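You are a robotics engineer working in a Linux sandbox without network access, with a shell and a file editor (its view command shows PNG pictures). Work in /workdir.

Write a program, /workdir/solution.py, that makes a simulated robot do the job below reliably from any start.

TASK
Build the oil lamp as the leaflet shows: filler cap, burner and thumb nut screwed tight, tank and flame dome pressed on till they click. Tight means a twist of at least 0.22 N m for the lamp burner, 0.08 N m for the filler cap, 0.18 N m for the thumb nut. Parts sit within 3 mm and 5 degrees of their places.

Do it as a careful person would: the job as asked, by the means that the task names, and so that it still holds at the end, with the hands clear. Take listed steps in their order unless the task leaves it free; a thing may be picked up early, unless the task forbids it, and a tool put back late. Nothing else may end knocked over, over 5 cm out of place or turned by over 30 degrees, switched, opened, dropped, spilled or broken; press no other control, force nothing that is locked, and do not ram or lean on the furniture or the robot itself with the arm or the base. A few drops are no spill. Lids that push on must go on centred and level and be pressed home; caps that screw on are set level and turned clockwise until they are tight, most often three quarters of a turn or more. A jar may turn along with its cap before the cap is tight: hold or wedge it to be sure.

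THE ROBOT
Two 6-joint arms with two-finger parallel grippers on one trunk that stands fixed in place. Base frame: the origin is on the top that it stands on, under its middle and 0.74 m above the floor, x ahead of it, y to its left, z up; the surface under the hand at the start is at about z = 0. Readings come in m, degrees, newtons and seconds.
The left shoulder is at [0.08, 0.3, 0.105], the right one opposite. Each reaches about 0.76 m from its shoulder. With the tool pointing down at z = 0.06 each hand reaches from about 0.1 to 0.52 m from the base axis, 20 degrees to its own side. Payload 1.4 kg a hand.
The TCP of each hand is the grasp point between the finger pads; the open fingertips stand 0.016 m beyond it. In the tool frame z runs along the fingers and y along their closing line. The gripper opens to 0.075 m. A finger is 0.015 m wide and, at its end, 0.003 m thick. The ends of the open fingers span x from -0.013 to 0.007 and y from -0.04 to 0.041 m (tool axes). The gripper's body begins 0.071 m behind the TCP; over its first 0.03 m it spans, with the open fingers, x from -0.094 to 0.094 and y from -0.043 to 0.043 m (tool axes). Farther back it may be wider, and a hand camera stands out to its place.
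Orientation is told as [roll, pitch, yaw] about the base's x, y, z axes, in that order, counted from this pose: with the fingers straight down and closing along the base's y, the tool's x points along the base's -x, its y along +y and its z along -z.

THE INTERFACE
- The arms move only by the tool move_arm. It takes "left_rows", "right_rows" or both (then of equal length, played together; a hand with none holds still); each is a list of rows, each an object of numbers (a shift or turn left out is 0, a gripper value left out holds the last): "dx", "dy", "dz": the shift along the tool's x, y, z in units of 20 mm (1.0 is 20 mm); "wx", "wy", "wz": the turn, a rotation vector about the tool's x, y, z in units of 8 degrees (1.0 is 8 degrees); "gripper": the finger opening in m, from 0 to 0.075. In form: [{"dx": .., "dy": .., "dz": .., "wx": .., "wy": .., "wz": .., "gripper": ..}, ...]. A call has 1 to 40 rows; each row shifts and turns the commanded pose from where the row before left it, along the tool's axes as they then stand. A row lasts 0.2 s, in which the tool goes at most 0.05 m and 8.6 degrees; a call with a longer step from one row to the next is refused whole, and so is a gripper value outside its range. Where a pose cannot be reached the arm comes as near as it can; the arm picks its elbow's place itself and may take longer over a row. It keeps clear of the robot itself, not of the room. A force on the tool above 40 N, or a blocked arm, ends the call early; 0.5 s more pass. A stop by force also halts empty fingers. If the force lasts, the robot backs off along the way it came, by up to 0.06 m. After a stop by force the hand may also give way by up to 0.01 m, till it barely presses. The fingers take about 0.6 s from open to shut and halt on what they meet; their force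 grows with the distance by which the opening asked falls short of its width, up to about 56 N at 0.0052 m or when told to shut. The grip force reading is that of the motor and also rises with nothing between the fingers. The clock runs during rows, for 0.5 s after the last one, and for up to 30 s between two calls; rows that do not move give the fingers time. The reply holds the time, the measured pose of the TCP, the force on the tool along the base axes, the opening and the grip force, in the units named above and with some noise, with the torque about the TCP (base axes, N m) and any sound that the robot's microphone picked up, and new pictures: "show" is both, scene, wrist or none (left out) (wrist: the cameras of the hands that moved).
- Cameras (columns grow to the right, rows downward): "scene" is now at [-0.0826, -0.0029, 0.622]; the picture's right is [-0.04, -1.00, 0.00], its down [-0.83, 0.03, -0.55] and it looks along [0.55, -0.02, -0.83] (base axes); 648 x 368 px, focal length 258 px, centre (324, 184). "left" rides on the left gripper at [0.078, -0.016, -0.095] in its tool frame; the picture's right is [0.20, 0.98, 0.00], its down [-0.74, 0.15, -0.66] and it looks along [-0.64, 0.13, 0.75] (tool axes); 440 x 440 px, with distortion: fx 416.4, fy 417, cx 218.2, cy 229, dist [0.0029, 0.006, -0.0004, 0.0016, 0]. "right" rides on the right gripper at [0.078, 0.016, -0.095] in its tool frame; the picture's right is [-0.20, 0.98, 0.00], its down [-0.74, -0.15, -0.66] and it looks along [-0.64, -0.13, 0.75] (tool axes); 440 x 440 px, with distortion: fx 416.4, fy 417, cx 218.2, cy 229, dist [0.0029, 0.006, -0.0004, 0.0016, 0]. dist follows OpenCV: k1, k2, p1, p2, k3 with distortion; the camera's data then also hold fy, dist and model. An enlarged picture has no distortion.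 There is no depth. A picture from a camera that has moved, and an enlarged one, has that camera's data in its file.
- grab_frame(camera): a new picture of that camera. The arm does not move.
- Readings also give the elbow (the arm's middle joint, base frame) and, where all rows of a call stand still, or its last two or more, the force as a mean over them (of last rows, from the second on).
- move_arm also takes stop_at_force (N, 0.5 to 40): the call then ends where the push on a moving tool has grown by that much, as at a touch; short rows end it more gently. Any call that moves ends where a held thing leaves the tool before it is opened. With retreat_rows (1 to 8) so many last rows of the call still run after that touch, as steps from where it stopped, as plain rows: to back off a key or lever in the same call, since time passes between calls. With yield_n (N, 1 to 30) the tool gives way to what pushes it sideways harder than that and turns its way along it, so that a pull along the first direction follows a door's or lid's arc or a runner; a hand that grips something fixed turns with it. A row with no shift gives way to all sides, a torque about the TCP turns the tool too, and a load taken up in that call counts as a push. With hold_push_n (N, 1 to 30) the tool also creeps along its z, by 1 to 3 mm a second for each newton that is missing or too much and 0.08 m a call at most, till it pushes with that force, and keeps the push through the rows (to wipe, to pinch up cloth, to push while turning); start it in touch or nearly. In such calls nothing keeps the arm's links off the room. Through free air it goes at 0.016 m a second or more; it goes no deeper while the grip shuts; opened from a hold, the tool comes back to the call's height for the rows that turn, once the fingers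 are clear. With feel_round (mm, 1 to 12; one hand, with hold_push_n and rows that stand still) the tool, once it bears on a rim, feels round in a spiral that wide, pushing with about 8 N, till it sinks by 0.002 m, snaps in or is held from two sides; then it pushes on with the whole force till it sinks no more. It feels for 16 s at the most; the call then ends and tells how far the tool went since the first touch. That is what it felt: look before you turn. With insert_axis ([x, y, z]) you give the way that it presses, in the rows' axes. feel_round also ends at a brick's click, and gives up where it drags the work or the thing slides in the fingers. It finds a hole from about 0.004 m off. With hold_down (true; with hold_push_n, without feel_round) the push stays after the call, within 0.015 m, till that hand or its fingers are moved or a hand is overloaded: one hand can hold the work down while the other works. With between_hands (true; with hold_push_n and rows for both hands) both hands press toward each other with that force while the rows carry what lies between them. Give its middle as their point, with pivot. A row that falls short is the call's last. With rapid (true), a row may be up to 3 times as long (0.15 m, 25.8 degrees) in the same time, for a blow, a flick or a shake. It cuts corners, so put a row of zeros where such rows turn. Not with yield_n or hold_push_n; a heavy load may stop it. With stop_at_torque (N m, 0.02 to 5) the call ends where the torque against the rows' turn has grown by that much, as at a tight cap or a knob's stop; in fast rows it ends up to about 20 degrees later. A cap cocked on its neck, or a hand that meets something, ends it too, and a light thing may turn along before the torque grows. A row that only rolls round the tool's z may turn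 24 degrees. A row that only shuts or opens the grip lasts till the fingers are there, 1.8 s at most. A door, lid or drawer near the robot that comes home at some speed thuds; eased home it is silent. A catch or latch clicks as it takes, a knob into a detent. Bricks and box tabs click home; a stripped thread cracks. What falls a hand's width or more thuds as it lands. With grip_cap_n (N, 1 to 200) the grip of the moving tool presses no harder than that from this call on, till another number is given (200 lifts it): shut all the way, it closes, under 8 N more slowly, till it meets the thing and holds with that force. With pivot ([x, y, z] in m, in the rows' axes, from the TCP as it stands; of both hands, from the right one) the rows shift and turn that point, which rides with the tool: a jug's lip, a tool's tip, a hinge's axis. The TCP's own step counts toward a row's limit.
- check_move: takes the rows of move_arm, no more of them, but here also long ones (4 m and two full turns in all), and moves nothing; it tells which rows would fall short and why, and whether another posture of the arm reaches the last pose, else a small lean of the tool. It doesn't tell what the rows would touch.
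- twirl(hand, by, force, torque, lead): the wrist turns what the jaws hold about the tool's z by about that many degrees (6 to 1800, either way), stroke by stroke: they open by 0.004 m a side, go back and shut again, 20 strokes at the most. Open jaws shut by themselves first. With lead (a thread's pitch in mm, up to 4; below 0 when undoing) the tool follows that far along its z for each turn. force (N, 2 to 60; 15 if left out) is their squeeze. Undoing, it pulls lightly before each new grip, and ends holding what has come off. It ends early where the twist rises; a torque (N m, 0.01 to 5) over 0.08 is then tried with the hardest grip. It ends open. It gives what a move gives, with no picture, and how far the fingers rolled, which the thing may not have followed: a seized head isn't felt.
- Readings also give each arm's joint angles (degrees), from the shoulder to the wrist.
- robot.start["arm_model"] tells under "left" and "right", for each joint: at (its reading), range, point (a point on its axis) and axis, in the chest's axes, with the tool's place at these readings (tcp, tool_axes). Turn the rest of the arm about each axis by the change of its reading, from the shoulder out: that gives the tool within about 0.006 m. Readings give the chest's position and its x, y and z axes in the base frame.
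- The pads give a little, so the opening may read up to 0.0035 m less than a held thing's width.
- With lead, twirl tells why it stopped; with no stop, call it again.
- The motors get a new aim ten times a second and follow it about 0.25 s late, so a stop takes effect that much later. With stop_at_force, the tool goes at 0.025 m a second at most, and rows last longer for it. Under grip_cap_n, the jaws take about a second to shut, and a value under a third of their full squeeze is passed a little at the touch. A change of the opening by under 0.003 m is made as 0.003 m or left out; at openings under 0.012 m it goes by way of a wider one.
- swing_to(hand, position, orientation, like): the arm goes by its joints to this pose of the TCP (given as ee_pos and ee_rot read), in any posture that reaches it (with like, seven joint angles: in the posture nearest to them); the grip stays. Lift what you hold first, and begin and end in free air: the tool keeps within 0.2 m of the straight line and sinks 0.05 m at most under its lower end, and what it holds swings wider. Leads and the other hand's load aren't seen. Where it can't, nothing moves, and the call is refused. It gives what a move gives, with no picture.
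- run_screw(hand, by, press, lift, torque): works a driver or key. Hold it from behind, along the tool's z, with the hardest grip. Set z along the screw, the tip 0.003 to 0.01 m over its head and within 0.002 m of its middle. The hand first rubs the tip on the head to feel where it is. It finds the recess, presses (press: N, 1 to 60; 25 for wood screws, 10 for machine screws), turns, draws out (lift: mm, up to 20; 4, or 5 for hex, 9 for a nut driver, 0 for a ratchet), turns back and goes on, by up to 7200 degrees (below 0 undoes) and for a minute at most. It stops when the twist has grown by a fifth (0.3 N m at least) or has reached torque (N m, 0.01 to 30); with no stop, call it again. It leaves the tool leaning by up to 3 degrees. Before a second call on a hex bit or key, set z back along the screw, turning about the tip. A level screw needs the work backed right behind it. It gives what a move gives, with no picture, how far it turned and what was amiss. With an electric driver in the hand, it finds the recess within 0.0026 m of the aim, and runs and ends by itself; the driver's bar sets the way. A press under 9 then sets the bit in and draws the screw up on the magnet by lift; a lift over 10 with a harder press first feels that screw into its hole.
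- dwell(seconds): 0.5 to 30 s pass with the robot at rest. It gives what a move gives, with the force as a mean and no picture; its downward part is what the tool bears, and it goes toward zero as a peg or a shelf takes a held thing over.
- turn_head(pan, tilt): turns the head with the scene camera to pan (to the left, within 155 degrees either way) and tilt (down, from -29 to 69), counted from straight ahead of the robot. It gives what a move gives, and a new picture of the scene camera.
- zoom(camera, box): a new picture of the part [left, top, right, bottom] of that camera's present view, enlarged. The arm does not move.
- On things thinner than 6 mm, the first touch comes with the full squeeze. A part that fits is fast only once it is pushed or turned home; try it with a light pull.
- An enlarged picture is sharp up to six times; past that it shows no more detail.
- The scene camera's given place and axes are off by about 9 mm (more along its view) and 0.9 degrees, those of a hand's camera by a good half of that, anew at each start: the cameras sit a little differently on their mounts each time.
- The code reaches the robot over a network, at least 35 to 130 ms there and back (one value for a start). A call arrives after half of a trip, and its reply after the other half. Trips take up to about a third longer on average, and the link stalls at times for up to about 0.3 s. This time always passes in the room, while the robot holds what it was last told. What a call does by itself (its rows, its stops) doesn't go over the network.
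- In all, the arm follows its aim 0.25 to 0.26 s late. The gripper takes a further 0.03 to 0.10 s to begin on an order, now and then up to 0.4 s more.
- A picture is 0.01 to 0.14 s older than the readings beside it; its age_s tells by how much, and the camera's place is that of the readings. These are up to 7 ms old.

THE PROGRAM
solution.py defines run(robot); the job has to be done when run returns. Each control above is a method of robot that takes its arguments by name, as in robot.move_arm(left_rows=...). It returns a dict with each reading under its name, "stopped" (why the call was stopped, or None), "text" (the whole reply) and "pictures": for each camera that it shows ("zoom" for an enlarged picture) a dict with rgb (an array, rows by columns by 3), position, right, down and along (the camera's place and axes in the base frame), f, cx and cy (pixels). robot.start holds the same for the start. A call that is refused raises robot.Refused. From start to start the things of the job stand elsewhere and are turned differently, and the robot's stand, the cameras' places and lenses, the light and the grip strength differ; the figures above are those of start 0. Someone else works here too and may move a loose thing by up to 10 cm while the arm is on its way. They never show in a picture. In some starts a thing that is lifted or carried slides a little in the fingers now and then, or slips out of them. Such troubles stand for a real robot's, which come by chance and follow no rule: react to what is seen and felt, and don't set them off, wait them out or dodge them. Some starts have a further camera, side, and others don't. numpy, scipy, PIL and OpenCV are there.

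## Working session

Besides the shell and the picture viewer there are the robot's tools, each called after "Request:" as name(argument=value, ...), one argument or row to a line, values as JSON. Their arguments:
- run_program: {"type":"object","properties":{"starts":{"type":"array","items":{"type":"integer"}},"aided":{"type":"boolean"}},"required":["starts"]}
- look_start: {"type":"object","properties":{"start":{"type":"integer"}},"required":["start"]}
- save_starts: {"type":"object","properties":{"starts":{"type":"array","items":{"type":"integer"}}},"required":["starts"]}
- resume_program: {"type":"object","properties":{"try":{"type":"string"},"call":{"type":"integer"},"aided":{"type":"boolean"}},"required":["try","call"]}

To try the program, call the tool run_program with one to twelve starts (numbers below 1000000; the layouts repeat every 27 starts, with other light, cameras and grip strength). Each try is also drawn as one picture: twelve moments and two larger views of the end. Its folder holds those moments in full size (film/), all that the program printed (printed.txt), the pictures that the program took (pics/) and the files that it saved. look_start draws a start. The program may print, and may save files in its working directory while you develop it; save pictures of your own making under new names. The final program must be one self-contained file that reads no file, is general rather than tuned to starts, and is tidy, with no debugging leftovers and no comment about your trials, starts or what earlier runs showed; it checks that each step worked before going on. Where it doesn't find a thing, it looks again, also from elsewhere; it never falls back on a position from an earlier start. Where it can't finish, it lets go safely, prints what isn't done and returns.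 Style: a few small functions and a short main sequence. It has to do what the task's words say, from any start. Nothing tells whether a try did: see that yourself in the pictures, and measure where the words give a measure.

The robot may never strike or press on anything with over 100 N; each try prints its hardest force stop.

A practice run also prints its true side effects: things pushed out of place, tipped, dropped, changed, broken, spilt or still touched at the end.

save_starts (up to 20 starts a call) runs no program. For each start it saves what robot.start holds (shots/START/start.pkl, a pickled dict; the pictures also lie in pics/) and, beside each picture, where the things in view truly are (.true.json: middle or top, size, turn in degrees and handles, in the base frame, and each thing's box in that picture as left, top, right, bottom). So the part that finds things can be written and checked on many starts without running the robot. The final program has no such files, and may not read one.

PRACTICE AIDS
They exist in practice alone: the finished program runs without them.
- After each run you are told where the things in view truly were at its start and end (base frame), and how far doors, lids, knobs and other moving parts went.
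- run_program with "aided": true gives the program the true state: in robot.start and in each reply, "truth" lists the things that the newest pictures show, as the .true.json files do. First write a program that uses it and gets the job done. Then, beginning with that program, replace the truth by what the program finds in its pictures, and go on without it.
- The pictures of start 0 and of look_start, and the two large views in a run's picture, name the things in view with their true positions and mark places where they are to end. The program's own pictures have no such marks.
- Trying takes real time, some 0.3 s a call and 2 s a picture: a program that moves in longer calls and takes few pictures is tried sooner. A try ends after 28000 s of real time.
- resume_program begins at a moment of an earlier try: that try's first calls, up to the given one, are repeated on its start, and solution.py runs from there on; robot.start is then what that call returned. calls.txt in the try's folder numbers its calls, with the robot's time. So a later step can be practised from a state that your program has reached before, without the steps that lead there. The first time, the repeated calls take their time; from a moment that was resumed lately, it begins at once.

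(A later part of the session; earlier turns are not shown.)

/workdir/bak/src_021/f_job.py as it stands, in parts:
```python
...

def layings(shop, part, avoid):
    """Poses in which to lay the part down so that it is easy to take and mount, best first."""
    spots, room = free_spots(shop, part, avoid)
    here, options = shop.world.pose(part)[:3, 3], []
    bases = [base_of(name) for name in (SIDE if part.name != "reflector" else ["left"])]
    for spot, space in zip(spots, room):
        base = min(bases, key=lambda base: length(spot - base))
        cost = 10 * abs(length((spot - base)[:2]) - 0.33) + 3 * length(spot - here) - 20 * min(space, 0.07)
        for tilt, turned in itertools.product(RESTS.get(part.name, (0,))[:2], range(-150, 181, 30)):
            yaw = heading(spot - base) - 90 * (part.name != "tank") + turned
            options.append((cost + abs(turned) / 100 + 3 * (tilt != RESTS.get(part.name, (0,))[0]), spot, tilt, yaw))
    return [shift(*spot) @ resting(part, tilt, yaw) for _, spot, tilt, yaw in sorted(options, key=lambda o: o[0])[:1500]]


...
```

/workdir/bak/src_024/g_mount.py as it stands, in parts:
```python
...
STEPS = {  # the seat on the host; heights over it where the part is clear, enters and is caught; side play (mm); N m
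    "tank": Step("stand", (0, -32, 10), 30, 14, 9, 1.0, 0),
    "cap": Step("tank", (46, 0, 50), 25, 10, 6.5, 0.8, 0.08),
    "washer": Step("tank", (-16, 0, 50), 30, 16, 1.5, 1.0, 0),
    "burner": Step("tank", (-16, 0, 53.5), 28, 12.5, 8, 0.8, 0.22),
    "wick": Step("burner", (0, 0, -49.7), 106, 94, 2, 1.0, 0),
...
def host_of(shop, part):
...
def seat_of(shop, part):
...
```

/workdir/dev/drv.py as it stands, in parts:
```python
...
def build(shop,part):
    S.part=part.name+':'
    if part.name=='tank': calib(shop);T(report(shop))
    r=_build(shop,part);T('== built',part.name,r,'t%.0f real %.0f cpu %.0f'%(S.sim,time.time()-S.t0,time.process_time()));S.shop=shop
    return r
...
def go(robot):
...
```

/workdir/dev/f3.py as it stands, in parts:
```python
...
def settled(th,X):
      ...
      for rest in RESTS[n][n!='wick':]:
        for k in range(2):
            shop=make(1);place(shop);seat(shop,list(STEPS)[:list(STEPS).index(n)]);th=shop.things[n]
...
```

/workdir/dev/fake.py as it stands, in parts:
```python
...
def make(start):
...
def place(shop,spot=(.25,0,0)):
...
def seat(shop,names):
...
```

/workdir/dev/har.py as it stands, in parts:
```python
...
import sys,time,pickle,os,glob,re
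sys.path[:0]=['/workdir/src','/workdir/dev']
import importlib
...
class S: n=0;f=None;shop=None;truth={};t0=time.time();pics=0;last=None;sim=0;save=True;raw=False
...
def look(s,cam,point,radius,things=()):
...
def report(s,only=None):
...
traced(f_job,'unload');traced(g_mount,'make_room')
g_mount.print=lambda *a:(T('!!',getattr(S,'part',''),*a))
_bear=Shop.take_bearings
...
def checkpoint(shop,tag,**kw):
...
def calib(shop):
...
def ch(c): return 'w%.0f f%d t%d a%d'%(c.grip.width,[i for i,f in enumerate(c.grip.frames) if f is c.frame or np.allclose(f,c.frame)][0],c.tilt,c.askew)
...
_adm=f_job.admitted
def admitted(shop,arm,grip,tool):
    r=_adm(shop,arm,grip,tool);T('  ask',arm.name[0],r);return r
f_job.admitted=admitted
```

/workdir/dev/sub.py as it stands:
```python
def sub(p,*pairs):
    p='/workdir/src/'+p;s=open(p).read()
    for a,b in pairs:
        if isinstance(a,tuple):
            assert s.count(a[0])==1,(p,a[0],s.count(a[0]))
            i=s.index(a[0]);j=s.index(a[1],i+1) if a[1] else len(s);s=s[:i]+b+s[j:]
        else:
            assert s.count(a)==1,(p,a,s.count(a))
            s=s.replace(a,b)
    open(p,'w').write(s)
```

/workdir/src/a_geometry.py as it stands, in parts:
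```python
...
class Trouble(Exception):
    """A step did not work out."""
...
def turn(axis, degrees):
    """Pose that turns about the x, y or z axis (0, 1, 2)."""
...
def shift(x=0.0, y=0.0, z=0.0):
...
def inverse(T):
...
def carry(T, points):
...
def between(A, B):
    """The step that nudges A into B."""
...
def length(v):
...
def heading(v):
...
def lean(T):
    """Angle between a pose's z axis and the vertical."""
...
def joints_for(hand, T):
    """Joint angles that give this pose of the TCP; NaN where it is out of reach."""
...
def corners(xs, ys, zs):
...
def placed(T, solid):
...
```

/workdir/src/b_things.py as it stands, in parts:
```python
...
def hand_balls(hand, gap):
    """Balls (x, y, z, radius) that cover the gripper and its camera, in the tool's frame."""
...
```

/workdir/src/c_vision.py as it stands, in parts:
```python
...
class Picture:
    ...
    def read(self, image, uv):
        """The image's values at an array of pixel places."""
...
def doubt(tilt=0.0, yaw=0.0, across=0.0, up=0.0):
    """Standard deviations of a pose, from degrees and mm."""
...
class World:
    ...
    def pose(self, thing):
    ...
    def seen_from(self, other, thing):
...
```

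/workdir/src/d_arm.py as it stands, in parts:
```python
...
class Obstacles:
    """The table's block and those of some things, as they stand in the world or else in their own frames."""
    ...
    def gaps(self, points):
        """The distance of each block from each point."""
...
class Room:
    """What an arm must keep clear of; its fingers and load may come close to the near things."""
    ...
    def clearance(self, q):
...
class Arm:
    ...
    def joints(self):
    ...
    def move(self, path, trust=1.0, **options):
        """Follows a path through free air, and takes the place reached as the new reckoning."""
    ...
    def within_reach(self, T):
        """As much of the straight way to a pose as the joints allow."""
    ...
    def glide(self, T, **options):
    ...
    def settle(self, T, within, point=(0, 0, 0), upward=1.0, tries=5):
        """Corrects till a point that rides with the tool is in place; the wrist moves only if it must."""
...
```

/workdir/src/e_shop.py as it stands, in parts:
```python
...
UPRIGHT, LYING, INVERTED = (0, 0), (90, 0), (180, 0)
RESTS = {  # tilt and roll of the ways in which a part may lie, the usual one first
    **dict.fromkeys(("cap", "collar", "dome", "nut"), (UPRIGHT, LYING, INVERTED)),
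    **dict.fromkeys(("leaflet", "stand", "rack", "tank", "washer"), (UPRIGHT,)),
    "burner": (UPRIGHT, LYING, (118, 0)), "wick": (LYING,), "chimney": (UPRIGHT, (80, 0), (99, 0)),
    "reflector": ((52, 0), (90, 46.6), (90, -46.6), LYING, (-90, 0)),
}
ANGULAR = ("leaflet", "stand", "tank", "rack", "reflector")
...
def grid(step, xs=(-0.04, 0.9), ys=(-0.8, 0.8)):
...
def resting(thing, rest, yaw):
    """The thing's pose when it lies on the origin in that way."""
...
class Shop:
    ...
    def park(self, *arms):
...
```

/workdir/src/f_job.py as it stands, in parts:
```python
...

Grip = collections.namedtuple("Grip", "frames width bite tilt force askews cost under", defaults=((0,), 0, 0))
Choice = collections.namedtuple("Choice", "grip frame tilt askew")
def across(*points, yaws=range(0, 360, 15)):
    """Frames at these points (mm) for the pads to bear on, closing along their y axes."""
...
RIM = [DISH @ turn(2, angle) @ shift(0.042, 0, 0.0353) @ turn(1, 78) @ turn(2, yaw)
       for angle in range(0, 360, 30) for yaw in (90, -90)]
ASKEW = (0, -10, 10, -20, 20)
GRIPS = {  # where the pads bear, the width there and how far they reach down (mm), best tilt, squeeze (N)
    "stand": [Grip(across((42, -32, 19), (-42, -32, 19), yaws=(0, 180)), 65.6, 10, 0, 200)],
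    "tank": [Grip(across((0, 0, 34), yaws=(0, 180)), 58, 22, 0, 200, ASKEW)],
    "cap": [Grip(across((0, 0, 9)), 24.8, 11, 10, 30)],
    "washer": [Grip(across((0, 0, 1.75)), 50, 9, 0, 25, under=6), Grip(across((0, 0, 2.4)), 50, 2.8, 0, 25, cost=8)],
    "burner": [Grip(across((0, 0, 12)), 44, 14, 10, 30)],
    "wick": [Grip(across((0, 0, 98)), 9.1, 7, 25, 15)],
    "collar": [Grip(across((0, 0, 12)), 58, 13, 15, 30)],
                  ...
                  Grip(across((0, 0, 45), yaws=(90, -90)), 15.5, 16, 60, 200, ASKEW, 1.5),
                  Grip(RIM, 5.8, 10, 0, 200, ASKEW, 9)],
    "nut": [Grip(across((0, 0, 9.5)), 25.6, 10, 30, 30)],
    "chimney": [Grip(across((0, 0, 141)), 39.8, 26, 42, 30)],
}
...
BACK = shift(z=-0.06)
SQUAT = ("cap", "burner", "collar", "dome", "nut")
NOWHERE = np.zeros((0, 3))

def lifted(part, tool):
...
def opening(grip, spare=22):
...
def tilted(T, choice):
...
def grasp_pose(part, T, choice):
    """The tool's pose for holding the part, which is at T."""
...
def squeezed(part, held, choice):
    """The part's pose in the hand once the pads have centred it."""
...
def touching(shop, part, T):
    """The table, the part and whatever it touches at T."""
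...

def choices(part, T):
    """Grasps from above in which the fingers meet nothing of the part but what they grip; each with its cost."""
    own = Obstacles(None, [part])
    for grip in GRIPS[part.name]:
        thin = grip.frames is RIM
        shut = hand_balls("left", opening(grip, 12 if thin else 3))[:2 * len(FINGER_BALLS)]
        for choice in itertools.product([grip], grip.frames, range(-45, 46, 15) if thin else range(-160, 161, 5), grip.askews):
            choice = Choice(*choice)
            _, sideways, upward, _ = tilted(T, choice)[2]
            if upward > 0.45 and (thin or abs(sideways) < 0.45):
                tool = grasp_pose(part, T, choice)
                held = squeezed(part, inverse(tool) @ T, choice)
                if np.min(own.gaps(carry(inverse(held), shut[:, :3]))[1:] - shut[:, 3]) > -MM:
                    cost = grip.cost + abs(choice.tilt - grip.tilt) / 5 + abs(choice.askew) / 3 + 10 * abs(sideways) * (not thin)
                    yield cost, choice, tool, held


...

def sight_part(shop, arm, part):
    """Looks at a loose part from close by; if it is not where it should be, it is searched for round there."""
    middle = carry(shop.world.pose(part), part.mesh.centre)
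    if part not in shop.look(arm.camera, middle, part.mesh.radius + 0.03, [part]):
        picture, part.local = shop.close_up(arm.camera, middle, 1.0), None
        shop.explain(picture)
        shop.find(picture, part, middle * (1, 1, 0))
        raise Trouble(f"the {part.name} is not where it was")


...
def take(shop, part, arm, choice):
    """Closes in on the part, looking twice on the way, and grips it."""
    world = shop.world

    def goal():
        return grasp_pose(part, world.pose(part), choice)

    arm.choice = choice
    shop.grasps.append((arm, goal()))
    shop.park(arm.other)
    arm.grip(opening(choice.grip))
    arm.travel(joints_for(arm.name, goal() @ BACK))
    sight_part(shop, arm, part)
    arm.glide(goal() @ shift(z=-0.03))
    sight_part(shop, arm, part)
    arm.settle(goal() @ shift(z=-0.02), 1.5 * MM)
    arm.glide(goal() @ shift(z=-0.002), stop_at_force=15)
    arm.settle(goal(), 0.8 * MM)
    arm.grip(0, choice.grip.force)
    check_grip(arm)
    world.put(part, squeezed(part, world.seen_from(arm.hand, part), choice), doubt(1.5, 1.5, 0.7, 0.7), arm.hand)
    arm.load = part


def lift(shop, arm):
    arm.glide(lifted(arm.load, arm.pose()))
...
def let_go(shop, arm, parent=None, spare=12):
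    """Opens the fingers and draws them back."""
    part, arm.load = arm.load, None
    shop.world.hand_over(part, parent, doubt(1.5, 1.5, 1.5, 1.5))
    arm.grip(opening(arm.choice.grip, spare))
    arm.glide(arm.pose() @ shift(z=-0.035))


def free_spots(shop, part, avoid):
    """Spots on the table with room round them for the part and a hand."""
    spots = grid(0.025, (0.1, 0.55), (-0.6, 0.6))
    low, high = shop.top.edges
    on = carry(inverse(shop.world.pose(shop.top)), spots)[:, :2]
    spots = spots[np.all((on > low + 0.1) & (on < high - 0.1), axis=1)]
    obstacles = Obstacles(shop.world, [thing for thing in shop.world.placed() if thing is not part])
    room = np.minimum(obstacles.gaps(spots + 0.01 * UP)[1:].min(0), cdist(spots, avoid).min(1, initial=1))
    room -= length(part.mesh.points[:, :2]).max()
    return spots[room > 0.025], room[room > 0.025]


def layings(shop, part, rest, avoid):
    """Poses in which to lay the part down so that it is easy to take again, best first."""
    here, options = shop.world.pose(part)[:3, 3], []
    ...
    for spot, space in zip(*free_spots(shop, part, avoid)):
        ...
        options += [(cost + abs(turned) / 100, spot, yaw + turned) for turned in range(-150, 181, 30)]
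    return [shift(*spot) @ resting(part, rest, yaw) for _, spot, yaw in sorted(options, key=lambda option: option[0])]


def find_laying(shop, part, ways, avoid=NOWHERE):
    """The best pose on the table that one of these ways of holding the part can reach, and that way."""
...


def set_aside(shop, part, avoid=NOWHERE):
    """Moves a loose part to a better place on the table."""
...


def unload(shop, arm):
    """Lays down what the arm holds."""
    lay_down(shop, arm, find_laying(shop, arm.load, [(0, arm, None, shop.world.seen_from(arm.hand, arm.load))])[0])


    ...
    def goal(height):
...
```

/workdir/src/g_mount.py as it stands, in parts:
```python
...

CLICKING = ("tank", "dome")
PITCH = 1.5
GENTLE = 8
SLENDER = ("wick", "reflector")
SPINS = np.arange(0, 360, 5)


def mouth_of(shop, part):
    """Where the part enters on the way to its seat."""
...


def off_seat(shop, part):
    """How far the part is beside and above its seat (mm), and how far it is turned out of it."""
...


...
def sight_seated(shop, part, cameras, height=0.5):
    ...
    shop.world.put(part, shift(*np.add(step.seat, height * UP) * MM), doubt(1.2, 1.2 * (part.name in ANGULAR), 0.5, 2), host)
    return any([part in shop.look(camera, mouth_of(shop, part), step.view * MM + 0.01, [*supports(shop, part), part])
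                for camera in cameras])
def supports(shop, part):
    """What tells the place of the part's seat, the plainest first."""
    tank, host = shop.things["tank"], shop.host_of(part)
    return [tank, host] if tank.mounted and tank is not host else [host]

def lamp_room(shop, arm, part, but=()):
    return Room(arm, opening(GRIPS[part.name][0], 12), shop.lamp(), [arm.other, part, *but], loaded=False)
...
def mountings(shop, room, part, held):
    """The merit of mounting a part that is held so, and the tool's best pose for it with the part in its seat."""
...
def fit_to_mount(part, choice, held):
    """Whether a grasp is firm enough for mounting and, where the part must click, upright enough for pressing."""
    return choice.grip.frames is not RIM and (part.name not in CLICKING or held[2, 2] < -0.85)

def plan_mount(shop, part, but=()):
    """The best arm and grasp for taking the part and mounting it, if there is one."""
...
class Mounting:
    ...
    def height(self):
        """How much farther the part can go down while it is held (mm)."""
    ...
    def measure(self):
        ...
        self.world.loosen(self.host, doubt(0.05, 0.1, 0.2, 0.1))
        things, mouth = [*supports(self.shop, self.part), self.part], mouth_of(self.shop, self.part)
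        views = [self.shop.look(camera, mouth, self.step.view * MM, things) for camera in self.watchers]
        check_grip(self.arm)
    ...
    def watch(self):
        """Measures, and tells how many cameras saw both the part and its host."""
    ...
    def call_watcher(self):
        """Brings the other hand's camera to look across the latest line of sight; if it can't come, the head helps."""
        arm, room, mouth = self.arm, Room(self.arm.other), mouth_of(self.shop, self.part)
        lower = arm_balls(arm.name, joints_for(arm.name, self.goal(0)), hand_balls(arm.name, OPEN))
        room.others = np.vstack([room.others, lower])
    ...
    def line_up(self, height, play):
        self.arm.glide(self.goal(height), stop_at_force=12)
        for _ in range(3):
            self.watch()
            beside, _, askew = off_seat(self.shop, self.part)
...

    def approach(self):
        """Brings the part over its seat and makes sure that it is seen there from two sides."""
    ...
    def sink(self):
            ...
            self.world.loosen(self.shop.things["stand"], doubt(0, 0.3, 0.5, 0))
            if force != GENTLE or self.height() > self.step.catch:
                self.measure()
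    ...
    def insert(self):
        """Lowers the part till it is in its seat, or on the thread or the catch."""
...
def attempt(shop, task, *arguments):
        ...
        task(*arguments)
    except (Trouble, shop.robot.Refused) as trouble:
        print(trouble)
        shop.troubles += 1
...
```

```bash
cd /workdir; grep -c 'leant' runs/02[5-8]_start*/trace.txt | grep -v ':0'; cat > /tmp/w/p29b.py <<'E'
import sys;sys.path.insert(0,'/workdir/dev')
from sub import sub
sub('f_job.py',
('"frames width bite tilt force askews cost under", defaults=((0,), 0, 0))','"frames width bite tilt force askews cost under firm", defaults=((0,), 0, 0, True))'),
('''    "wick": [Grip(across((0, 0, 98)), 9.1, 7, 25, 15)],''','''    "wick": [Grip(across((0, 0, 98)), 9.1, 7, 25, 15),
             Grip(across((0, 0, 52), (0, 0, 15), yaws=range(0, 360, 30)), 9.1, 7, 90, 15, cost=12, firm=False)],'''),
("Grip(RIM, 5.8, 10, 0, 200, ASKEW, 9)]","Grip(RIM, 5.8, 10, 0, 200, ASKEW, 9, firm=False)]"),
(("def choices(part, T)","def sight_part("),'''def above_table(grip, tool):
    """Whether the gripper stays above the table with its tool at that pose."""
    balls = hand_balls("left", opening(grip))[:-len(STALK_BALLS)]
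    return np.min(carry(tool, balls[:, :3])[:, 2] - balls[:, 3]) > -2 * MM


def choices(part, T):
    """Grasps in which the fingers meet nothing of the part but what they grip; each with its cost."""
    own = Obstacles(None, [part])
    for grip in GRIPS[part.name]:
        thin = grip.frames is RIM
        shut = hand_balls("left", opening(grip, 12 if thin else 3))[:2 * len(FINGER_BALLS)]
        for choice in itertools.product([grip], grip.frames, range(-45, 46, 15) if thin else range(-160, 161, 5), grip.askews):
            choice = Choice(*choice)
            _, sideways, upward, _ = tilted(T, choice)[2]
            if upward > (0.05 if part.name == "chimney" else 0.45) and (thin or abs(sideways) < 0.45):
                tool = grasp_pose(part, T, choice)
                held = squeezed(part, inverse(tool) @ T, choice)
                if above_table(grip, tool) and np.min(own.gaps(carry(inverse(held), shut[:, :3]))[1:] - shut[:, 3]) > -MM:
                    cost = grip.cost + abs(choice.tilt - grip.tilt) / 5 + abs(choice.askew) / 3 + 10 * abs(sideways) * (not thin)
                    yield cost + 30 * max(0.45 - upward, 0), choice, tool, held


def grasp_options(shop, part, but):
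    """All grasps that clear the things round the part, best first, with how near they come to the robot's body."""
    T, trunk, options = shop.world.pose(part), shop.world.things["trunk"], []
    near, grasps = touching(shop, part, T), list(choices(part, T))
    for arm, grip in itertools.product(shop.arms, GRIPS[part.name]):
        room = Room(arm, opening(grip), near, [arm.other, trunk, *but])
        body = Room(arm, opening(grip), [None], [arm.other, *(thing for thing in shop.world.placed() if thing is not trunk)])
        shut = Room(arm, opening(grip, 0), [None], [arm.other, trunk, part, *but])
        for cost, choice, tool, held in grasps:
            ease = room.ease(tool, tool @ BACK, lifted(part, tool)) if choice.grip is grip else 0
            ease = min(ease, shut.ease(tool, scale=0.5)) if ease > 0 and grip.under else ease
            if ease > 0:
                cramped = max(25 - min(body.clearance(joints_for(arm.name, pose)) for pose in (tool, tool @ BACK)) / MM, 0)
                tried = sum(np.exp(-length(between(tool, old) * (2, 2, 2, 30, 30, 30)) ** 2)
                            for other, old in shop.grasps if other is arm)
                options.append((ease - cost - 6 * tried - cramped / 4, arm, choice, held, tool, cramped, tried))
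    return sorted(options, key=lambda option: -option[0])


def takings(shop, part, but=()):
    """Ways to take the part, best first: the merit, the arm, the choice of grasp and the part's pose in the hand.

    Grasps close to the robot's body are asked about, and the closest count only where there is no other.
    """
    options, kept = grasp_options(shop, part, but), []
    for closest, spare in ((21, 0.008), (55, 0.006), (55, 0)):
        kept, asked = [], 0
        for *option, tool, cramped, tried in options:
            asked += 0 < cramped < closest
            if not cramped or (cramped < closest and len(kept) < 15 and asked < 80 and admitted(shop, *option[1:3], tool, spare)):
                kept.append((option, tried))
        if any(tried < 0.5 for _, tried in kept):
            break
    return [option for option, _ in kept]


def admitted(shop, arm, choice, tool, spare):
    """Asks the robot about a grasp that is reached from the front, with so much to spare all round."""
    shop.park(*shop.arms)
    if abs(arm.gap - opening(choice.grip)) > 4 * MM:
        arm.grip(opening(choice.grip))
    poses = [shift(*aside) @ tool @ shift(z=-back) for back in (0.06, 0.03, 0) for aside in spare * corners((-1, 1), (-1, 1), [-0.4])]
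    path = [joints_for(arm.name, T) for T in poses]
    front = path[0] * (0.7, 1, 1, 1, 1, 1)
    return np.isfinite(path).all() and arm.admits([*np.linspace(arm.joints(), front, 4)[1:], *np.linspace(front, path[0], 4)[1:], *path])


'''),
("    arm.load = part\n\n\ndef lift","    arm.load, part.handled = part, True\n\n\ndef lift"),
("    arm.glide(arm.pose() @ shift(z=-0.035))\n","    arm.move(arm.within_reach(arm.pose() @ shift(z=-0.035)))\n"),
("spots = grid(0.025, (0.1, 0.55), (-0.6, 0.6))","spots = grid(0.025, (0.1, 0.66), (-0.7, 0.7))"),
(("def find_laying(","def set_aside("),'''def rests_for(part):
    """The ways in which the part may come to lie, each with the tilt and roll at which it is let go."""
    return [(rest, (rest[0] + more, rest[1])) for rest in RESTS[part.name] for more in (0, 15)[:1 + (part.name in SQUAT)]]


def holding(part, tilt, choice, held):
    """The spin of a held part that lets the hand lay it down with that tilt, and the tool's pose on it; or None."""
    T = resting(part, tilt, 0)
    spin = turn(2, (heading(T[2]) - heading(-held[2])) * (part.name not in ANGULAR))
    grasp = spin @ inverse(held)
    return (spin, grasp) if (T @ grasp)[2, 2] < -0.05 and above_table(choice.grip, T @ grasp) else None


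def reachable_layings(shop, part, ways, avoid):
    """Poses on the table that these ways of holding can reach, each with its way and whether it helps toward the usual rest."""
    rooms = {arm: Room(arm, opening(GRIPS[part.name][0]), [None], [arm.other, part], loaded=False) for arm in shop.arms}
    usual = [tilt for rest, tilt in rests_for(part) if rest == RESTS[part.name][0]]

    def reaches(arm, tool, least):
        return rooms[arm].ease(tool, tool @ BACK, lifted(part, tool)) > least

    for rest, tilt in rests_for(part):
        able = [(arm, choice, *hold) for _, arm, choice, held in ways for hold in [holding(part, tilt, choice, held)] if hold]
        onward = [inverse(held) for _, choice, _, held in choices(part, resting(part, rest, 0))
                  if any(holding(part, other, choice, held) for other in usual)] if able and tilt not in usual else []
        for spot, yaw in layings(shop, part, avoid) if able else []:
            T, landed = (shift(*spot) @ resting(part, way, yaw) for way in (tilt, rest))
            way = next((way for way in able[:30] if reaches(way[0], T @ way[3], 6 + 3 * (rest == UPRIGHT))), None)
            if way:
                helps = tilt in usual or any(reaches(arm, landed @ grasp, 6) for arm in shop.arms for grasp in onward[:40])
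                yield helps, T @ way[2], *way[:2]
                if not onward:
                    break


def find_laying(shop, part, ways, avoid=NOWHERE):
    """The best pose on the table that one of these ways of holding the part can reach, and that way."""
    others = []
    for helps, *laying in reachable_layings(shop, part, ways, avoid):
        if helps:
            return laying
        others.append(laying)
    if not others:
        raise Trouble(f"no way to move the {part.name}")
    return others[RANDOM.integers(len(others))]


'''),
("def layings(shop, part, rest, avoid):\n    \"\"\"Poses in which to lay the part down so that it is easy to take again, best first.\"\"\"","def layings(shop, part, avoid):\n    \"\"\"Spots and turns for laying the part down so that it is easy to take again: the best first, and some of the rest.\"\"\""),
("    return [shift(*spot) @ resting(part, rest, yaw) for _, spot, yaw in sorted(options, key=lambda option: option[0])]\n","    options = [option[1:] for option in sorted(options, key=lambda option: option[0])]\n    return options[:400] + options[400::11]\n"),
("[(0, arm, None, shop.world.seen_from(arm.hand, arm.load))]","[(0, arm, arm.choice, shop.world.seen_from(arm.hand, arm.load))]"),
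)
sub('g_mount.py',
(("def mouth_of(","def off_seat("),'''def focus_of(shop, part):
    """Where the cameras look while the part goes to its seat."""
    return carry(shop.seat_of(part), STEPS[part.name].focus * MM * UP)


'''),
("shop.look(camera, mouth_of(shop, part), step.view","shop.look(camera, focus_of(shop, part), step.view"),
(("    tank, host = shop.things[\"tank\"], shop.host_of(part)","def lamp_room"),'''    host, names = shop.host_of(part), ("tank", "reflector")[:1 + (part.name == "nut")]
    return [*(thing for thing in map(shop.things.get, names) if thing.mounted and thing is not host), host]


'''),
(("    \"\"\"Whether a grasp is firm enough","def plan_mount"),'''    """Whether a grasp is firm enough for mounting, and upright enough for pressing or screwing."""
    return choice.grip.firm and -held[2, 2] > (0.85 if part.name in CLICKING else 0.55 if STEPS[part.name].twist else -1)


'''),
("""        things, mouth = [*supports(self.shop, self.part), self.part], mouth_of(self.shop, self.part)
        views = [self.shop.look(camera, mouth,""","""        things, focus = [*supports(self.shop, self.part), self.part], focus_of(self.shop, self.part)
        views = [self.shop.look(camera, focus,"""),
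("""        arm, room, mouth = self.arm, Room(self.arm.other), mouth_of(self.shop, self.part)
""","""        if self.arm.other.gap < 0.9 * OPEN:
            self.arm.other.grip(OPEN)
        arm, room, mouth = self.arm, Room(self.arm.other), carry(self.shop.seat_of(self.part), self.step.entry * MM * UP)
"""),
(("        for _ in range(3):\n            self.watch()","    def approach"),'''        for tries in range(6):
            self.watch()
            beside, _, askew = off_seat(self.shop, self.part)
            if beside < play and askew < 2:
                return
            self.arm.settle(self.goal(height), 0.8 * play * MM, self.held()[:3, 3], upward=0.3)
            if tries >= 2 and beside < 2.5 and askew < 4:
                return
        raise Trouble(f"the {self.part.name} does not line up")

'''),
("if force != GENTLE or self.height() > self.step.catch:","if force != GENTLE or self.step.twist or self.height() > self.step.catch:"),
("""    except (Trouble, shop.robot.Refused) as trouble:
""","""    except Exception as trouble:
"""),
)
E
cd src; python3 /tmp/w/p29b.py; cd ..; python3 - <<'E'
import re
s=open('/workdir/dev/har.py').read()
s=s.replace("g_mount.print=lambda *a:(T('!!',getattr(S,'part',''),*a))","""def gprint(*a):
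    T('!!',getattr(S,'part',''),*a)
    if a and isinstance(a[0],Exception) and not isinstance(a[0],Trouble):
        import traceback;T('!! Error\\n'+'\\n'.join(l[:160] for l in traceback.format_exc().split('\\n') if '^^' not in l and 'har.py' not in l and "T('>'" not in l)[-900:])
g_mount.print=gprint""")
s=s.replace("""def admitted(shop,arm,grip,tool):
    r=_adm(shop,arm,grip,tool);T('  ask',arm.name[0],r);return r""","""def admitted(shop,arm,choice,tool,spare):
    r=_adm(shop,arm,choice,tool,spare);T('  ask',arm.name[0],ch(choice),spare,r);return r""")
s+="""_route=Arm.admits
def admits(s,path):
    r=_route(s,path)
    if not r and sys._getframe(1).f_code.co_name=='route': T('  route refused',s.name,S.last['text'][:200].replace('\\n',' | ') if S.last else '')
    return r
Arm.admits=admits
"""
open('/workdir/dev/har.py','w').write(s)
s=open('/workdir/dev/drv.py').read()
s=s.replace("calib(shop);T(report(shop))","calib(shop);T(report(shop));checkpoint(shop,'ready')")
open('/workdir/dev/drv.py','w').write(s)
E
cd /tmp/w; (OMP_NUM_THREADS=1 timeout 550 python3 /workdir/dev/f3.py cap collar dome burner > a.txt 2>&1 & OMP_NUM_THREADS=1 timeout 550 python3 /workdir/dev/f3.py nut wick chimney reflector > b.txt 2>&1; wait); cut -c1-230 a.txt b.txt
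```

```text
runs/027_start3/trace.txt:3
runs/028_start16/trace.txt:8
cap (90, 0) [450. 100.] lay [350. 152.] L15 r4 l w25 f19 t-50 a0 (1s) MOUNT l w25 f2 t10 a0
cap (90, 0) [350. 100.] lay [350. 152.] L15 r-0 l w25 f18 t-50 a0 (1s) MOUNT l w25 f2 t10 a0
cap (180, 0) [125. 150.] lay [344. 153.] L105 r-29 l w25 f4 t145 a0 (17s) lay [344. 153.] L90 r-30 l w25 f4 t90 a0 (7s) lay [344. 153.] L90 r-30 l w25 f4 t90 a0 (7s) lay [344. 153.] L90 r-30 l w25 f4 t90 a0 (7s) LOOP
cap (180, 0) [100.   0.] lay [350. 157.] L105 r-14 l w25 f17 t-140 a0 (2s) lay [ 374. -426.] L15 r-11 r w25 f15 t-55 a0 (7s) MOUNT r w25 f0 t10 a0
collar (90, 0) [300. 200.] MOUNT l w58 f5 t75 a0
collar (90, 0) [350. 100.] lay [297. 175.] L15 r-4 r w58 f17 t-45 a0 (1s) MOUNT l w58 f0 t15 a0
collar (180, 0) [ 325. -150.] lay [ 366. -397.] L105 r-43 r w58 f21 t155 a0 (5s) lay [ 366. -397.] L90 r-30 r w58 f4 t95 a0 (8s) lay [ 366. -397.] L90 r-30 r w58 f4 t95 a0 (9s) lay [ 366. -397.] L90 r-30 r w58 f4 t95 a0 (9s) LOOP
collar (180, 0) [475. 175.] lay [366. 178.] L105 r-29 l w58 f20 t145 a0 (14s) lay [341. 155.] L90 r-30 l w58 f4 t95 a0 (10s) lay [ 323. -501.] L15 r-4 r w58 f17 t-55 a0 (9s) MOUNT r w58 f0 t15 a0
dome (90, 0) [ 275. -325.] lay [ 370. -398.] L15 r0 r w36 f6 t50 a0 (10s) MOUNT r w36 f0 t20 a0
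dome (90, 0) [425. 225.] lay [357. 182.] L90 r-0 l w36 f6 t95 a0 (5s) lay [333. 159.] L90 r-30 l w36 f4 t90 a0 (11s) lay [ 325. -155.] L15 r-4 r w36 f17 t-60 a0 (9s) MOUNT r w36 f21 t20 a0
dome (180, 0) [425. 150.] lay [333. 159.] L105 r-43 l w36 f3 t140 a0 (17s) lay [ 373. -280.] L15 r-4 r w36 f17 t-60 a0 (8s) MOUNT r w36 f3 t20 a0
dome (180, 0) [ 175. -175.] lay [ 356. -300.] L105 r-0 r w36 f6 t140 a0 (19s) lay [ 355. -300.] L90 r-30 r w36 f4 t90 a0 (9s) lay [ 355. -300.] L90 r-30 r w36 f4 t90 a0 (9s) lay [ 355. -300.] L90 r-30 r w36 f4 t90 a0 (9s) LOOP
burner (90, 0) [150. 125.] lay [294. 175.] L15 r-4 r w44 f17 t-45 a0 (4s) MOUNT l w44 f0 t20 a0
burner (90, 0) [225. 325.] MOUNT l w44 f6 t50 a0
burner (118, 0) [100.  50.] lay [330. 160.] L90 r-0 l w44 f6 t115 a0 (1s) lay [ 345. -428.] L15 r-4 r w44 f17 t-55 a0 (9s) MOUNT r w44 f0 t10 a0
burner (118, 0) [ 175. -225.] lay [ 354. -393.] L90 r-0 r w44 f6 t85 a0 (6s) lay [ 354. -393.] L90 r-30 r w44 f4 t90 a0 (9s) lay [ 354. -393.] L90 r-30 r w44 f4 t90 a0 (9s) lay [ 354. -393.] L90 r-30 r w44 f4 t90 a0 (9s) LOOP
nut (90, 0) [450. -75.] MOUNT r w26 f18 t-55 a0
nut (90, 0) [350. 100.] MOUNT l w26 f18 t-50 a0
nut (180, 0) [125.  75.] lay [344. 153.] L105 r-29 l w26 f4 t150 a0 (7s) lay [344. 153.] L90 r-30 l w26 f4 t90 a0 (7s) lay [344. 153.] L90 r-30 l w26 f4 t90 a0 (7s) lay [344. 153.] L90 r-30 l w26 f4 t90 a0 (7s) LOOP
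nut (180, 0) [100. -50.] lay [ 368. -300.] L105 r69 r w26 f13 t145 a0 (4s) lay [ 368. -300.] L90 r-30 r w26 f4 t90 a0 (6s) lay [ 368. -300.] L90 r-30 r w26 f4 t90 a0 (7s) lay [ 368. -300.] L90 r-30 r w26 f4 t90 a0 (7s) LOOP
wick (90, 0) [ 325. -300.] lay [ 325. -384.] L90 r-0 r w9 f15 t90 a0 (0s) MOUNT r w9 f4 t80 a0
wick (90, 0) [350.  75.] lay [304. 174.] L90 r-0 l w9 f15 t90 a0 (1s) MOUNT l w9 f4 t80 a0
chimney (80, 0) [ 350. -175.] MOUNT r w40 f6 t90 a0
chimney (80, 0) [450. 200.] MOUNT l w40 f6 t50 a0
chimney (99, 0) [275. 300.] MOUNT l w40 f6 t60 a0
chimney (99, 0) [ 450. -200.] NO TAKING
reflector (90, 46.6) [450. 125.] lay [410. 157.] L52 r0 l w6 f11 t15 a0 (1s) MOUNT l w16 f0 t65 a0
reflector (90, 46.6) [ 250. -325.] lay [436. 147.] L90 r-47 l w6 f17 t15 a20 (1s) lay [395. 139.] L52 r0 r w6 f8 t15 a-20 (0s) MOUNT l w16 f0 t60 a0
reflector (90, -46.6) [225. 200.] lay [351. 163.] L52 r0 r w6 f3 t15 a20 (1s) MOUNT l w16 f0 t60 a0
reflector (90, -46.6) [ 275. -325.] lay [437. 145.] L52 r0 r w6 f4 t15 a-20 (1s) MOUNT l w16 f0 t65 a0
reflector (90, 0) [200. 200.] MOUNT l w16 f0 t70 a0
reflector (90, 0) [225. 275.] MOUNT l w16 f0 t65 a0
reflector (-90, 0) [250. 275.] lay [429. 174.] L90 r0 l w16 f1 t95 a0 (7s) lay [129. 651.] L90 r0 l w16 f1 t100 a0 (6s) lay [104. 574.] L90 r0 l w16 f1 t100 a0 (6s) lay [122. 628.] L90 r0 l w16 f1 t85 a0 (6s) LOOP
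reflector (-90, 0) [350. 150.] lay [424. 171.] L90 r0 l w16 f1 t90 a0 (6s) lay [346. 148.] L90 r0 l w16 f1 t95 a0 (7s) lay [248. 572.] L90 r0 l w16 f0 t-95 a0 (6s) lay [149. 621.] L90 r0 l w16 f0 t-40 a0 (6s) LOOP
```

```bash
cd /workdir; grep 'leant' runs/027_start3/trace.txt | cut -c1-220; cat > /tmp/w/p29c.py <<'E'
import sys;sys.path.insert(0,'/workdir/dev')
from sub import sub
g=open('/workdir/src/g_mount.py').read()
i,j=g.index('def lamp_room('),g.index('def plan_mount(')
moved=g[i:j]
sub('g_mount.py',(moved,''),('CLICKING = ("tank", "dome")\n',''),('SPINS = np.arange(0, 360, 5)\n',''))
sub('f_job.py',
('NOWHERE =','CLICKING = ("tank", "dome")\nSPINS = np.arange(0, 360, 5)\nNOWHERE ='),
('def sight_part(',moved+'def sight_part('),
('''    "chimney": [Grip(across((0, 0, 141)), 39.8, 26, 42, 30)],''','''    "chimney": [Grip(across((0, 0, 141)), 39.8, 26, 42, 30),
                Grip(across((0, 0, 14), yaws=range(0, 360, 30)), 50.8, 14, 100, 40, cost=12, firm=False)],'''),
(("    balls = hand_balls(\"left\", opening(grip))[:-len","def choices("),'''    balls = hand_balls("left", opening(grip))
    heights = carry(tool, balls[:, :3])[:, 2] - balls[:, 3]
    return heights.min() > -MM and heights[2 * len(FINGER_BALLS):].min() > 4 * MM


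'''),
(("    return [(rest, (rest[0] + more","def holding("),'''    leans = {UPRIGHT: (0, 15, 30), LYING: (0, 15)} if part.name in SQUAT else {}
    return [(rest, (rest[0] + more, rest[1])) for rest in RESTS[part.name] for more in leans.get(rest, [0])]


'''),
(("def reachable_layings(","def find_laying("),'''def onward_grasps(shop, part, rest):
    """The arms and grasps (tool poses on the part) that get it from that rest to its usual one, or straight to its seat."""
    usual = [tilt for other, tilt in rests_for(part) if other == RESTS[part.name][0]]
    rooms, grasps = [lamp_room(shop, arm, part) for arm in shop.arms], []
    for _, choice, _, held in sorted(choices(part, resting(part, rest, 0)), key=lambda grasp: grasp[0]):
        if any(holding(part, tilt, choice, held) for tilt in usual):
            grasps += [(arm, inverse(held)) for arm in shop.arms]
        elif part.name in ANGULAR and fit_to_mount(part, choice, held):
            grasps += [(room.arm, inverse(held)) for room in rooms if mountings(shop, room, part, held)[0] > 5]
    return grasps[::len(grasps) // 60 * 2 + 1]


def reachable_layings(shop, part, ways, avoid):
    """Poses on the table that these ways of holding can reach, each with its way and whether it leads on."""
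    rooms = {arm: Room(arm, opening(GRIPS[part.name][0]), [None], [arm.other, part], loaded=False) for arm in shop.arms}

    def reaches(arm, tool, least=6):
        return rooms[arm].ease(tool, tool @ BACK, lifted(part, tool)) > least

    for rest, tilt in rests_for(part):
        usual = rest == RESTS[part.name][0]
        able = [(arm, choice, *hold) for _, arm, choice, held in ways for hold in [holding(part, tilt, choice, held)] if hold]
        onward = onward_grasps(shop, part, rest) if able and not usual else []
        for spot, yaw in layings(shop, part, avoid) if able else []:
            T, landed = (shift(*spot) @ resting(part, way, yaw) for way in (tilt, rest))
            way = next((way for way in able[:30] if reaches(way[0], T @ way[3], 9 if tilt == UPRIGHT else 6)), None)
            if way:
                yield usual or any(reaches(arm, landed @ grasp, 8) for arm, grasp in onward), T @ way[2], *way[:2]
                if not onward:
                    break


'''),
)
E
cd src; python3 /tmp/w/p29c.py; cd /tmp/w; (OMP_NUM_THREADS=1 timeout 550 python3 /workdir/dev/f3.py cap collar dome burner > a.txt 2>&1 & OMP_NUM_THREADS=1 timeout 550 python3 /workdir/dev/f3.py nut wick chimney reflector > b.txt 2>&1; wait); cat a.txt b.txt | sed 's/ a0//g; s/ w[0-9]* f[0-9]*//g; s/ r-\?[0-9]\+ / /g' | cut -c1-200
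```

```text
#113 t235  L n8  p [214.6  80.8  28.8] F [ 0.8 11.8  7.1] M [-0.57, -1.42, -0.57] g67.6/51 the left forearm leant on something, up to 15 N
#114 t237  L n3  p [214.9  81.4  29.1] F [ 2.2 -0.8  1.6] M [0.05, 0.0, -0.05] g67.6/50 the left forearm leant on something, up to 10 N
#116 t239  L n6  p [212.7  77.8  64. ] F [ 0.4  0.  -0.7] M [-0.03, -0.04, -0.04] g75.0/0 the left forearm leant on something, up to 5 N
cap (90, 0) [450. 100.] lay [350. 152.] L15 l t-55 (0s) MOUNT l t10
cap (90, 0) [350. 100.] lay [350. 152.] L15 l t-50 (1s) MOUNT l t10
cap (180, 0) [125. 150.] lay [344. 153.] L105 l t145 (1s) lay [344. 153.] L90 l t90 (0s) lay [344. 153.] L90 l t90 (0s) lay [344. 153.] L90 l t90 (0s) LOOP
cap (180, 0) [100.   0.] lay [350. 157.] L105 l t-140 (1s) lay [ 374. -426.] L15 r t-55 (1s) MOUNT r t10
collar (90, 0) [300. 200.] MOUNT l t75
collar (90, 0) [350. 100.] lay [297. 175.] L15 r t-45 (1s) MOUNT l t15
collar (180, 0) [ 325. -150.] lay [342. 154.] L105 l t155 (1s) lay [ 350. -447.] L15 r t-55 (1s) MOUNT r t15
collar (180, 0) [475. 175.] lay [342. 154.] L105 l t145 (1s) lay [ 350. -447.] L15 r t-55 (1s) MOUNT r t15
dome (90, 0) [ 275. -325.] lay [ 370. -398.] L15 r t50 (0s) MOUNT r t20
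dome (90, 0) [425. 225.] lay [333. 159.] L90 l t95 (0s) lay [352. 121.] L15 r t-60 (1s) MOUNT l t20
dome (180, 0) [425. 150.] lay [333. 159.] L105 l t140 (1s) lay [ 373. -280.] L15 r t-60 (1s) MOUNT r t20
dome (180, 0) [ 175. -175.] lay [ 331. -277.] L105 r t140 (1s) lay [ 365. -300.] L30 r t80 (0s) MOUNT r t20
burner (90, 0) [150. 125.] lay [294. 175.] L15 r t-50 (1s) MOUNT l t20
burner (90, 0) [225. 325.] MOUNT l t50
burner (118, 0) [100.  50.] lay [330. 160.] L90 l t115 (1s) lay [294. 150.] L15 r t-55 (1s) MOUNT l t20
burner (118, 0) [ 175. -225.] lay [ 365. -397.] L30 r t75 (1s) MOUNT r t10
nut (90, 0) [450. -75.] MOUNT r t-55
nut (90, 0) [350. 100.] MOUNT l t-50
nut (180, 0) [125.  75.] lay [319. 153.] L105 l t150 (1s) lay [319. 153.] L90 l t90 (0s) lay [319. 153.] L90 l t90 (0s) lay [319. 153.] L90 l t90 (0s) LOOP
nut (180, 0) [100. -50.] lay [ 344. -128.] L105 r t145 (1s) lay [ 344. -129.] L90 r t120 (0s) lay [ 344. -129.] L90 r t120 (0s) lay [ 344. -129.] L90 r t120 (0s) LOOP
wick (90, 0) [ 325. -300.] lay [ 325. -384.] L90 r t90 (0s) MOUNT r t80
wick (90, 0) [350.  75.] lay [304. 174.] L90 l t90 (0s) MOUNT l t80
chimney (80, 0) [ 350. -175.] MOUNT r t90
chimney (80, 0) [450. 200.] MOUNT l t50
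chimney (99, 0) [275. 300.] MOUNT l t60
chimney (99, 0) [ 450. -200.] lay [ 300. -224.] L80 r t110 (0s) MOUNT r t85
reflector (90, 46.6) [450. 125.] lay [410. 157.] L52 l t15 (1s) MOUNT l t65
reflector (90, 46.6) [ 250. -325.] lay [436. 147.] L90 l t15 a20 (1s) lay [395. 139.] L52 r t15 a-20 (0s) MOUNT l t60
reflector (90, -46.6) [225. 200.] lay [351. 163.] L52 r t15 a20 (1s) MOUNT l t60
reflector (90, -46.6) [ 275. -325.] lay [437. 145.] L52 r t15 a-20 (1s) MOUNT l t65
reflector (90, 0) [200. 200.] MOUNT l t70
reflector (90, 0) [225. 275.] MOUNT l t65
reflector (-90, 0) [250. 275.] lay [221. 575.] L90 l t70 (3s) lay [196. 600.] L90 l t60 (2s) lay [196. 600.] L90 l t60 (2s) lay [196. 600.] L90 l t60 (2s) LOOP
reflector (-90, 0) [350. 150.] lay [375. 154.] L90 l t90 (2s) lay [375. 154.] L90 l t60 (2s) lay [375. 154.] L90 l t60 (2s) lay [375. 154.] L90 l t60 (2s) LOOP
```

```bash
cd /tmp/w; cat > t51.py <<'E'
import sys;sys.path.insert(0,'/workdir/dev')
from f3 import *
n=sys.argv[1];rest=eval(sys.argv[2]);p=np.array(eval(sys.argv[3]))*MM
shop=make(1);place(shop);seat(shop,list(STEPS)[:list(STEPS).index(n)]);th=shop.things[n]
shop.world.put(th,shift(*p)@resting(th,rest,30),doubt())
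X,a,c=find_laying(shop,th,takings(shop,th));shop.world.put(th,settled(th,X),doubt());print(X[:2,3],lean(X),heading(X[:,2]))
W=takings(shop,th)
print([(a.name[0],ch(c),round(m),[t[0] for r,t in rests_for(th) if r==RESTS[n][0] and holding(th,t,c,h)]) for m,a,c,h in W if abs(c.tilt)<85][:30])
on=onward_grasps(shop,th,LYING);rooms={arm: Room(arm, opening(GRIPS[n][0]), [None], [arm.other, th], loaded=False) for arm in shop.arms}
L=shop.world.pose(th)@(turn(2,-37) if n!='reflector' else np.eye(4))
for arm,g in on:
    t=L@g;e=rooms[arm].ease(t,t@BACK,lifted(th,t))
    if e>8: print(arm.name,round(e),'tilt',round(np.degrees(np.arccos(-g[2,2]))),t[:3,2].round(2),joints_for(arm.name,t).round(),[round(mountings(shop,lamp_room(shop,arm,th),th,inverse(g))[0],1)])
E
OMP_NUM_THREADS=1 python3 t51.py cap INVERTED 125,150,0 | cut -c1-900;OMP_NUM_THREADS=1 python3 t51.py reflector '(-90,0)' 350,150,0 | cut -c1-900
```

```text
[0.3 0.2] 105.00000000000001 -27.349875780069755
[('l', 'w25 f4 t80 a0', -4, []), ('l', 'w25 f3 t80 a0', -4, [])]
right 14 tilt 70 [-0.2  0.4 -0.9] [ 55.  50.  57.  61.  68. -98.] [np.float64(-inf)]
[0.3 0.1] 90.0 -177.34987578006977
[('r', 'w16 f1 t65 a0', 9, []), ('r', 'w16 f1 t70 a0', 9, []), ('r', 'w16 f1 t60 a0', 9, []), ('r', 'w16 f1 t75 a0', 8, []), ('r', 'w16 f1 t70 a0', 8, []), ('r', 'w16 f1 t55 a0', 7, []), ('r', 'w16 f1 t65 a0', 7, []), ('r', 'w16 f1 t60 a0', 7, []), ('r', 'w16 f1 t75 a0', 7, []), ('r', 'w16 f1 t50 a0', 6, []), ('r', 'w16 f1 t55 a0', 6, []), ('r', 'w16 f1 t50 a0', 4, []), ('r', 'w16 f1 t50 a10', 1, []), ('r', 'w16 f1 t45 a0', 0, []), ('r', 'w16 f1 t45 a0', -1, []), ('l', 'w16 f0 t-45 a0', -6, []), ('r', 'w16 f0 t-45 a0', -6, []), ('l', 'w16 f0 t-50 a0', -7, []), ('r', 'w16 f0 t-50 a0', -7, []), ('l', 'w16 f0 t-45 a0', -8, []), ('r', 'w16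 f0 t-45 a0', -8, []), ('l', 'w16 f0 t-55 a0', -8, []), ('r', 'w16 f0 t-55 a0', -8, []), ('l', 'w16 f0 t-50 a0', -8, []), ('r', 'w16 f0 t-50 a0', -8, []), ('l', 'w16 f0 t-60 a0', -9, []), ('l', 'w16 f0 t-55 a0', -10, []), ('r', 'w16 f0 t-55 a0', -10, []), (
```

```bash
cd /workdir/src; cat > /tmp/w/p29d.py <<'E'
import sys;sys.path.insert(0,'/workdir/dev')
from sub import sub
sub('f_job.py',
('"""Poses on the table that these ways of holding can reach, each with its way and whether it leads on."""','"""Poses on the table that these ways of holding can reach, each with its way and how well it leads on (0 to 1)."""'),
("""                yield usual or any(reaches(arm, landed @ grasp, 8) for arm, grasp in onward), T @ way[2], *way[:2]
""","""                yield usual + sum(reaches(arm, landed @ grasp, 8) for arm, grasp in onward) / 5, T @ way[2], *way[:2]
"""),
(("    others = []\n    for helps","def set_aside("),'''    options = []
    for promise, *laying in reachable_layings(shop, part, ways, avoid):
        if promise >= 1:
            return laying
        options.append((promise + 0.3 * RANDOM.random(), laying))
    if not options:
        raise Trouble(f"no way to move the {part.name}")
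    return max(options, key=lambda option: option[0])[1]


'''))
E
python3 /tmp/w/p29d.py; cd /tmp/w; cat > t52.py <<'E'
import sys;sys.path.insert(0,'/workdir/dev')
from f3 import *
n='reflector';shop=make(1);place(shop);seat(shop,list(STEPS)[:list(STEPS).index(n)]);th=shop.things[n]
for rest in RESTS[n][1:]:
    on=onward_grasps(shop,th,rest);print(rest,len(on))
rooms=[lamp_room(shop, arm, th) for arm in shop.arms]
for cost,c,_,h in choices(th,resting(th,LYING,0)):
    if c.grip.firm and c.askew==0 and c.grip is GRIPS[n][0]: print(ch(c),[round(mountings(shop,r,th,h)[0]) if mountings(shop,r,th,h)[0]>0 else 0 for r in rooms],end='; ')
E
OMP_NUM_THREADS=1 python3 t52.py | cut -c1-1500
```

```text
(90, 46.6) 35
(90, -46.6) 28
(90, 0) 28
(-90, 0) 0
w16 f0 t55 a0 [20, 0]; w16 f0 t60 a0 [22, 0]; w16 f0 t65 a0 [24, 0]; w16 f0 t70 a0 [16, 0]; 
```

```bash
cd /tmp/w; sed -i 's/for k in range(2):/for k in range(3):/' /workdir/dev/f3.py; (OMP_NUM_THREADS=1 timeout 550 python3 /workdir/dev/f3.py cap collar dome burner nut > a.txt 2>&1 & OMP_NUM_THREADS=1 timeout 550 python3 /workdir/dev/f3.py  wick chimney reflector > b.txt 2>&1; wait); cat a.txt b.txt | sed 's/ a0//g; s/ w[0-9]* / /g; s/ r-\?[0-9]\+ / /g' | awk '{n=gsub(/lay/,"lay"); if (n>2 || $0 !~ /MOUNT/) print; else ok++} END {print ok, "ok"}' | cut -c1-220
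```

```text
reflector (-90, 0) [425. 150.] lay [396. 152.] L90 l f0 t-45 (2s) lay [396. 152.] L90 l f0 t-45 (2s) lay [396. 152.] L90 l f0 t-45 (2s) lay [396. 152.] L90 l f0 t-45 (2s) LOOP
reflector (-90, 0) [525. 150.] lay [396. 152.] L90 l f0 t-40 (1s) lay [396. 152.] L90 l f0 t-45 (2s) lay [396. 152.] L90 l f0 t-45 (2s) lay [396. 152.] L90 l f0 t-45 (2s) LOOP
reflector (-90, 0) [450. 125.] lay [400. 154.] L90 l f1 t80 a-10 (2s) lay [400. 154.] L90 l f1 t60 (2s) lay [400. 154.] L90 l f1 t60 (2s) lay [400. 154.] L90 l f1 t60 (2s) LOOP
48 ok
```

```bash
cd /tmp/w; cat > t53.py <<'E'
import sys;sys.path.insert(0,'/workdir/dev')
from f3 import *
n='reflector';shop=make(1);place(shop);seat(shop,list(STEPS)[:list(STEPS).index(n)]);th=shop.things[n]
shop.world.put(th,shift(.425,.15)@resting(th,(-90,0),30),doubt())
for k in range(2):
    W=takings(shop,th);R=[(p,X,a,c) for p,X,a,c in reachable_layings(shop,th,W,NOWHERE)]
    print(len(W),len(R),sorted({(round(p,1),round(lean(X)),round(X[2,1])) for p,X,a,c in R}))
    X,a,c=find_laying(shop,th,W);shop.world.put(th,X,doubt());print(X[:2,3]*1e3,X[2],heading(X[:,2]),a.name,ch(c))
    W=takings(shop,th);print([(a.name[0],ch(c)) for m,a,c,h in W if a.name=='left' and c.frame is GRIPS[n][0].frames[0] and c.tilt>40],plan_mount(shop,th)[0])
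E
OMP_NUM_THREADS=1 python3 t53.py | cut -c1-700
```

```text
143 1 [(0.0, 90, 1)]
[345.8 149.8] [0. 1. 0. 0.] -177.34987578006977 right w16 f1 t60 a10
[] None
181 1 [(0.0, 90, 1)]
[371.2 151.8] [0. 1. 0. 0.] 154.5366549381285 left w16 f0 t-45 a0
[] None
```

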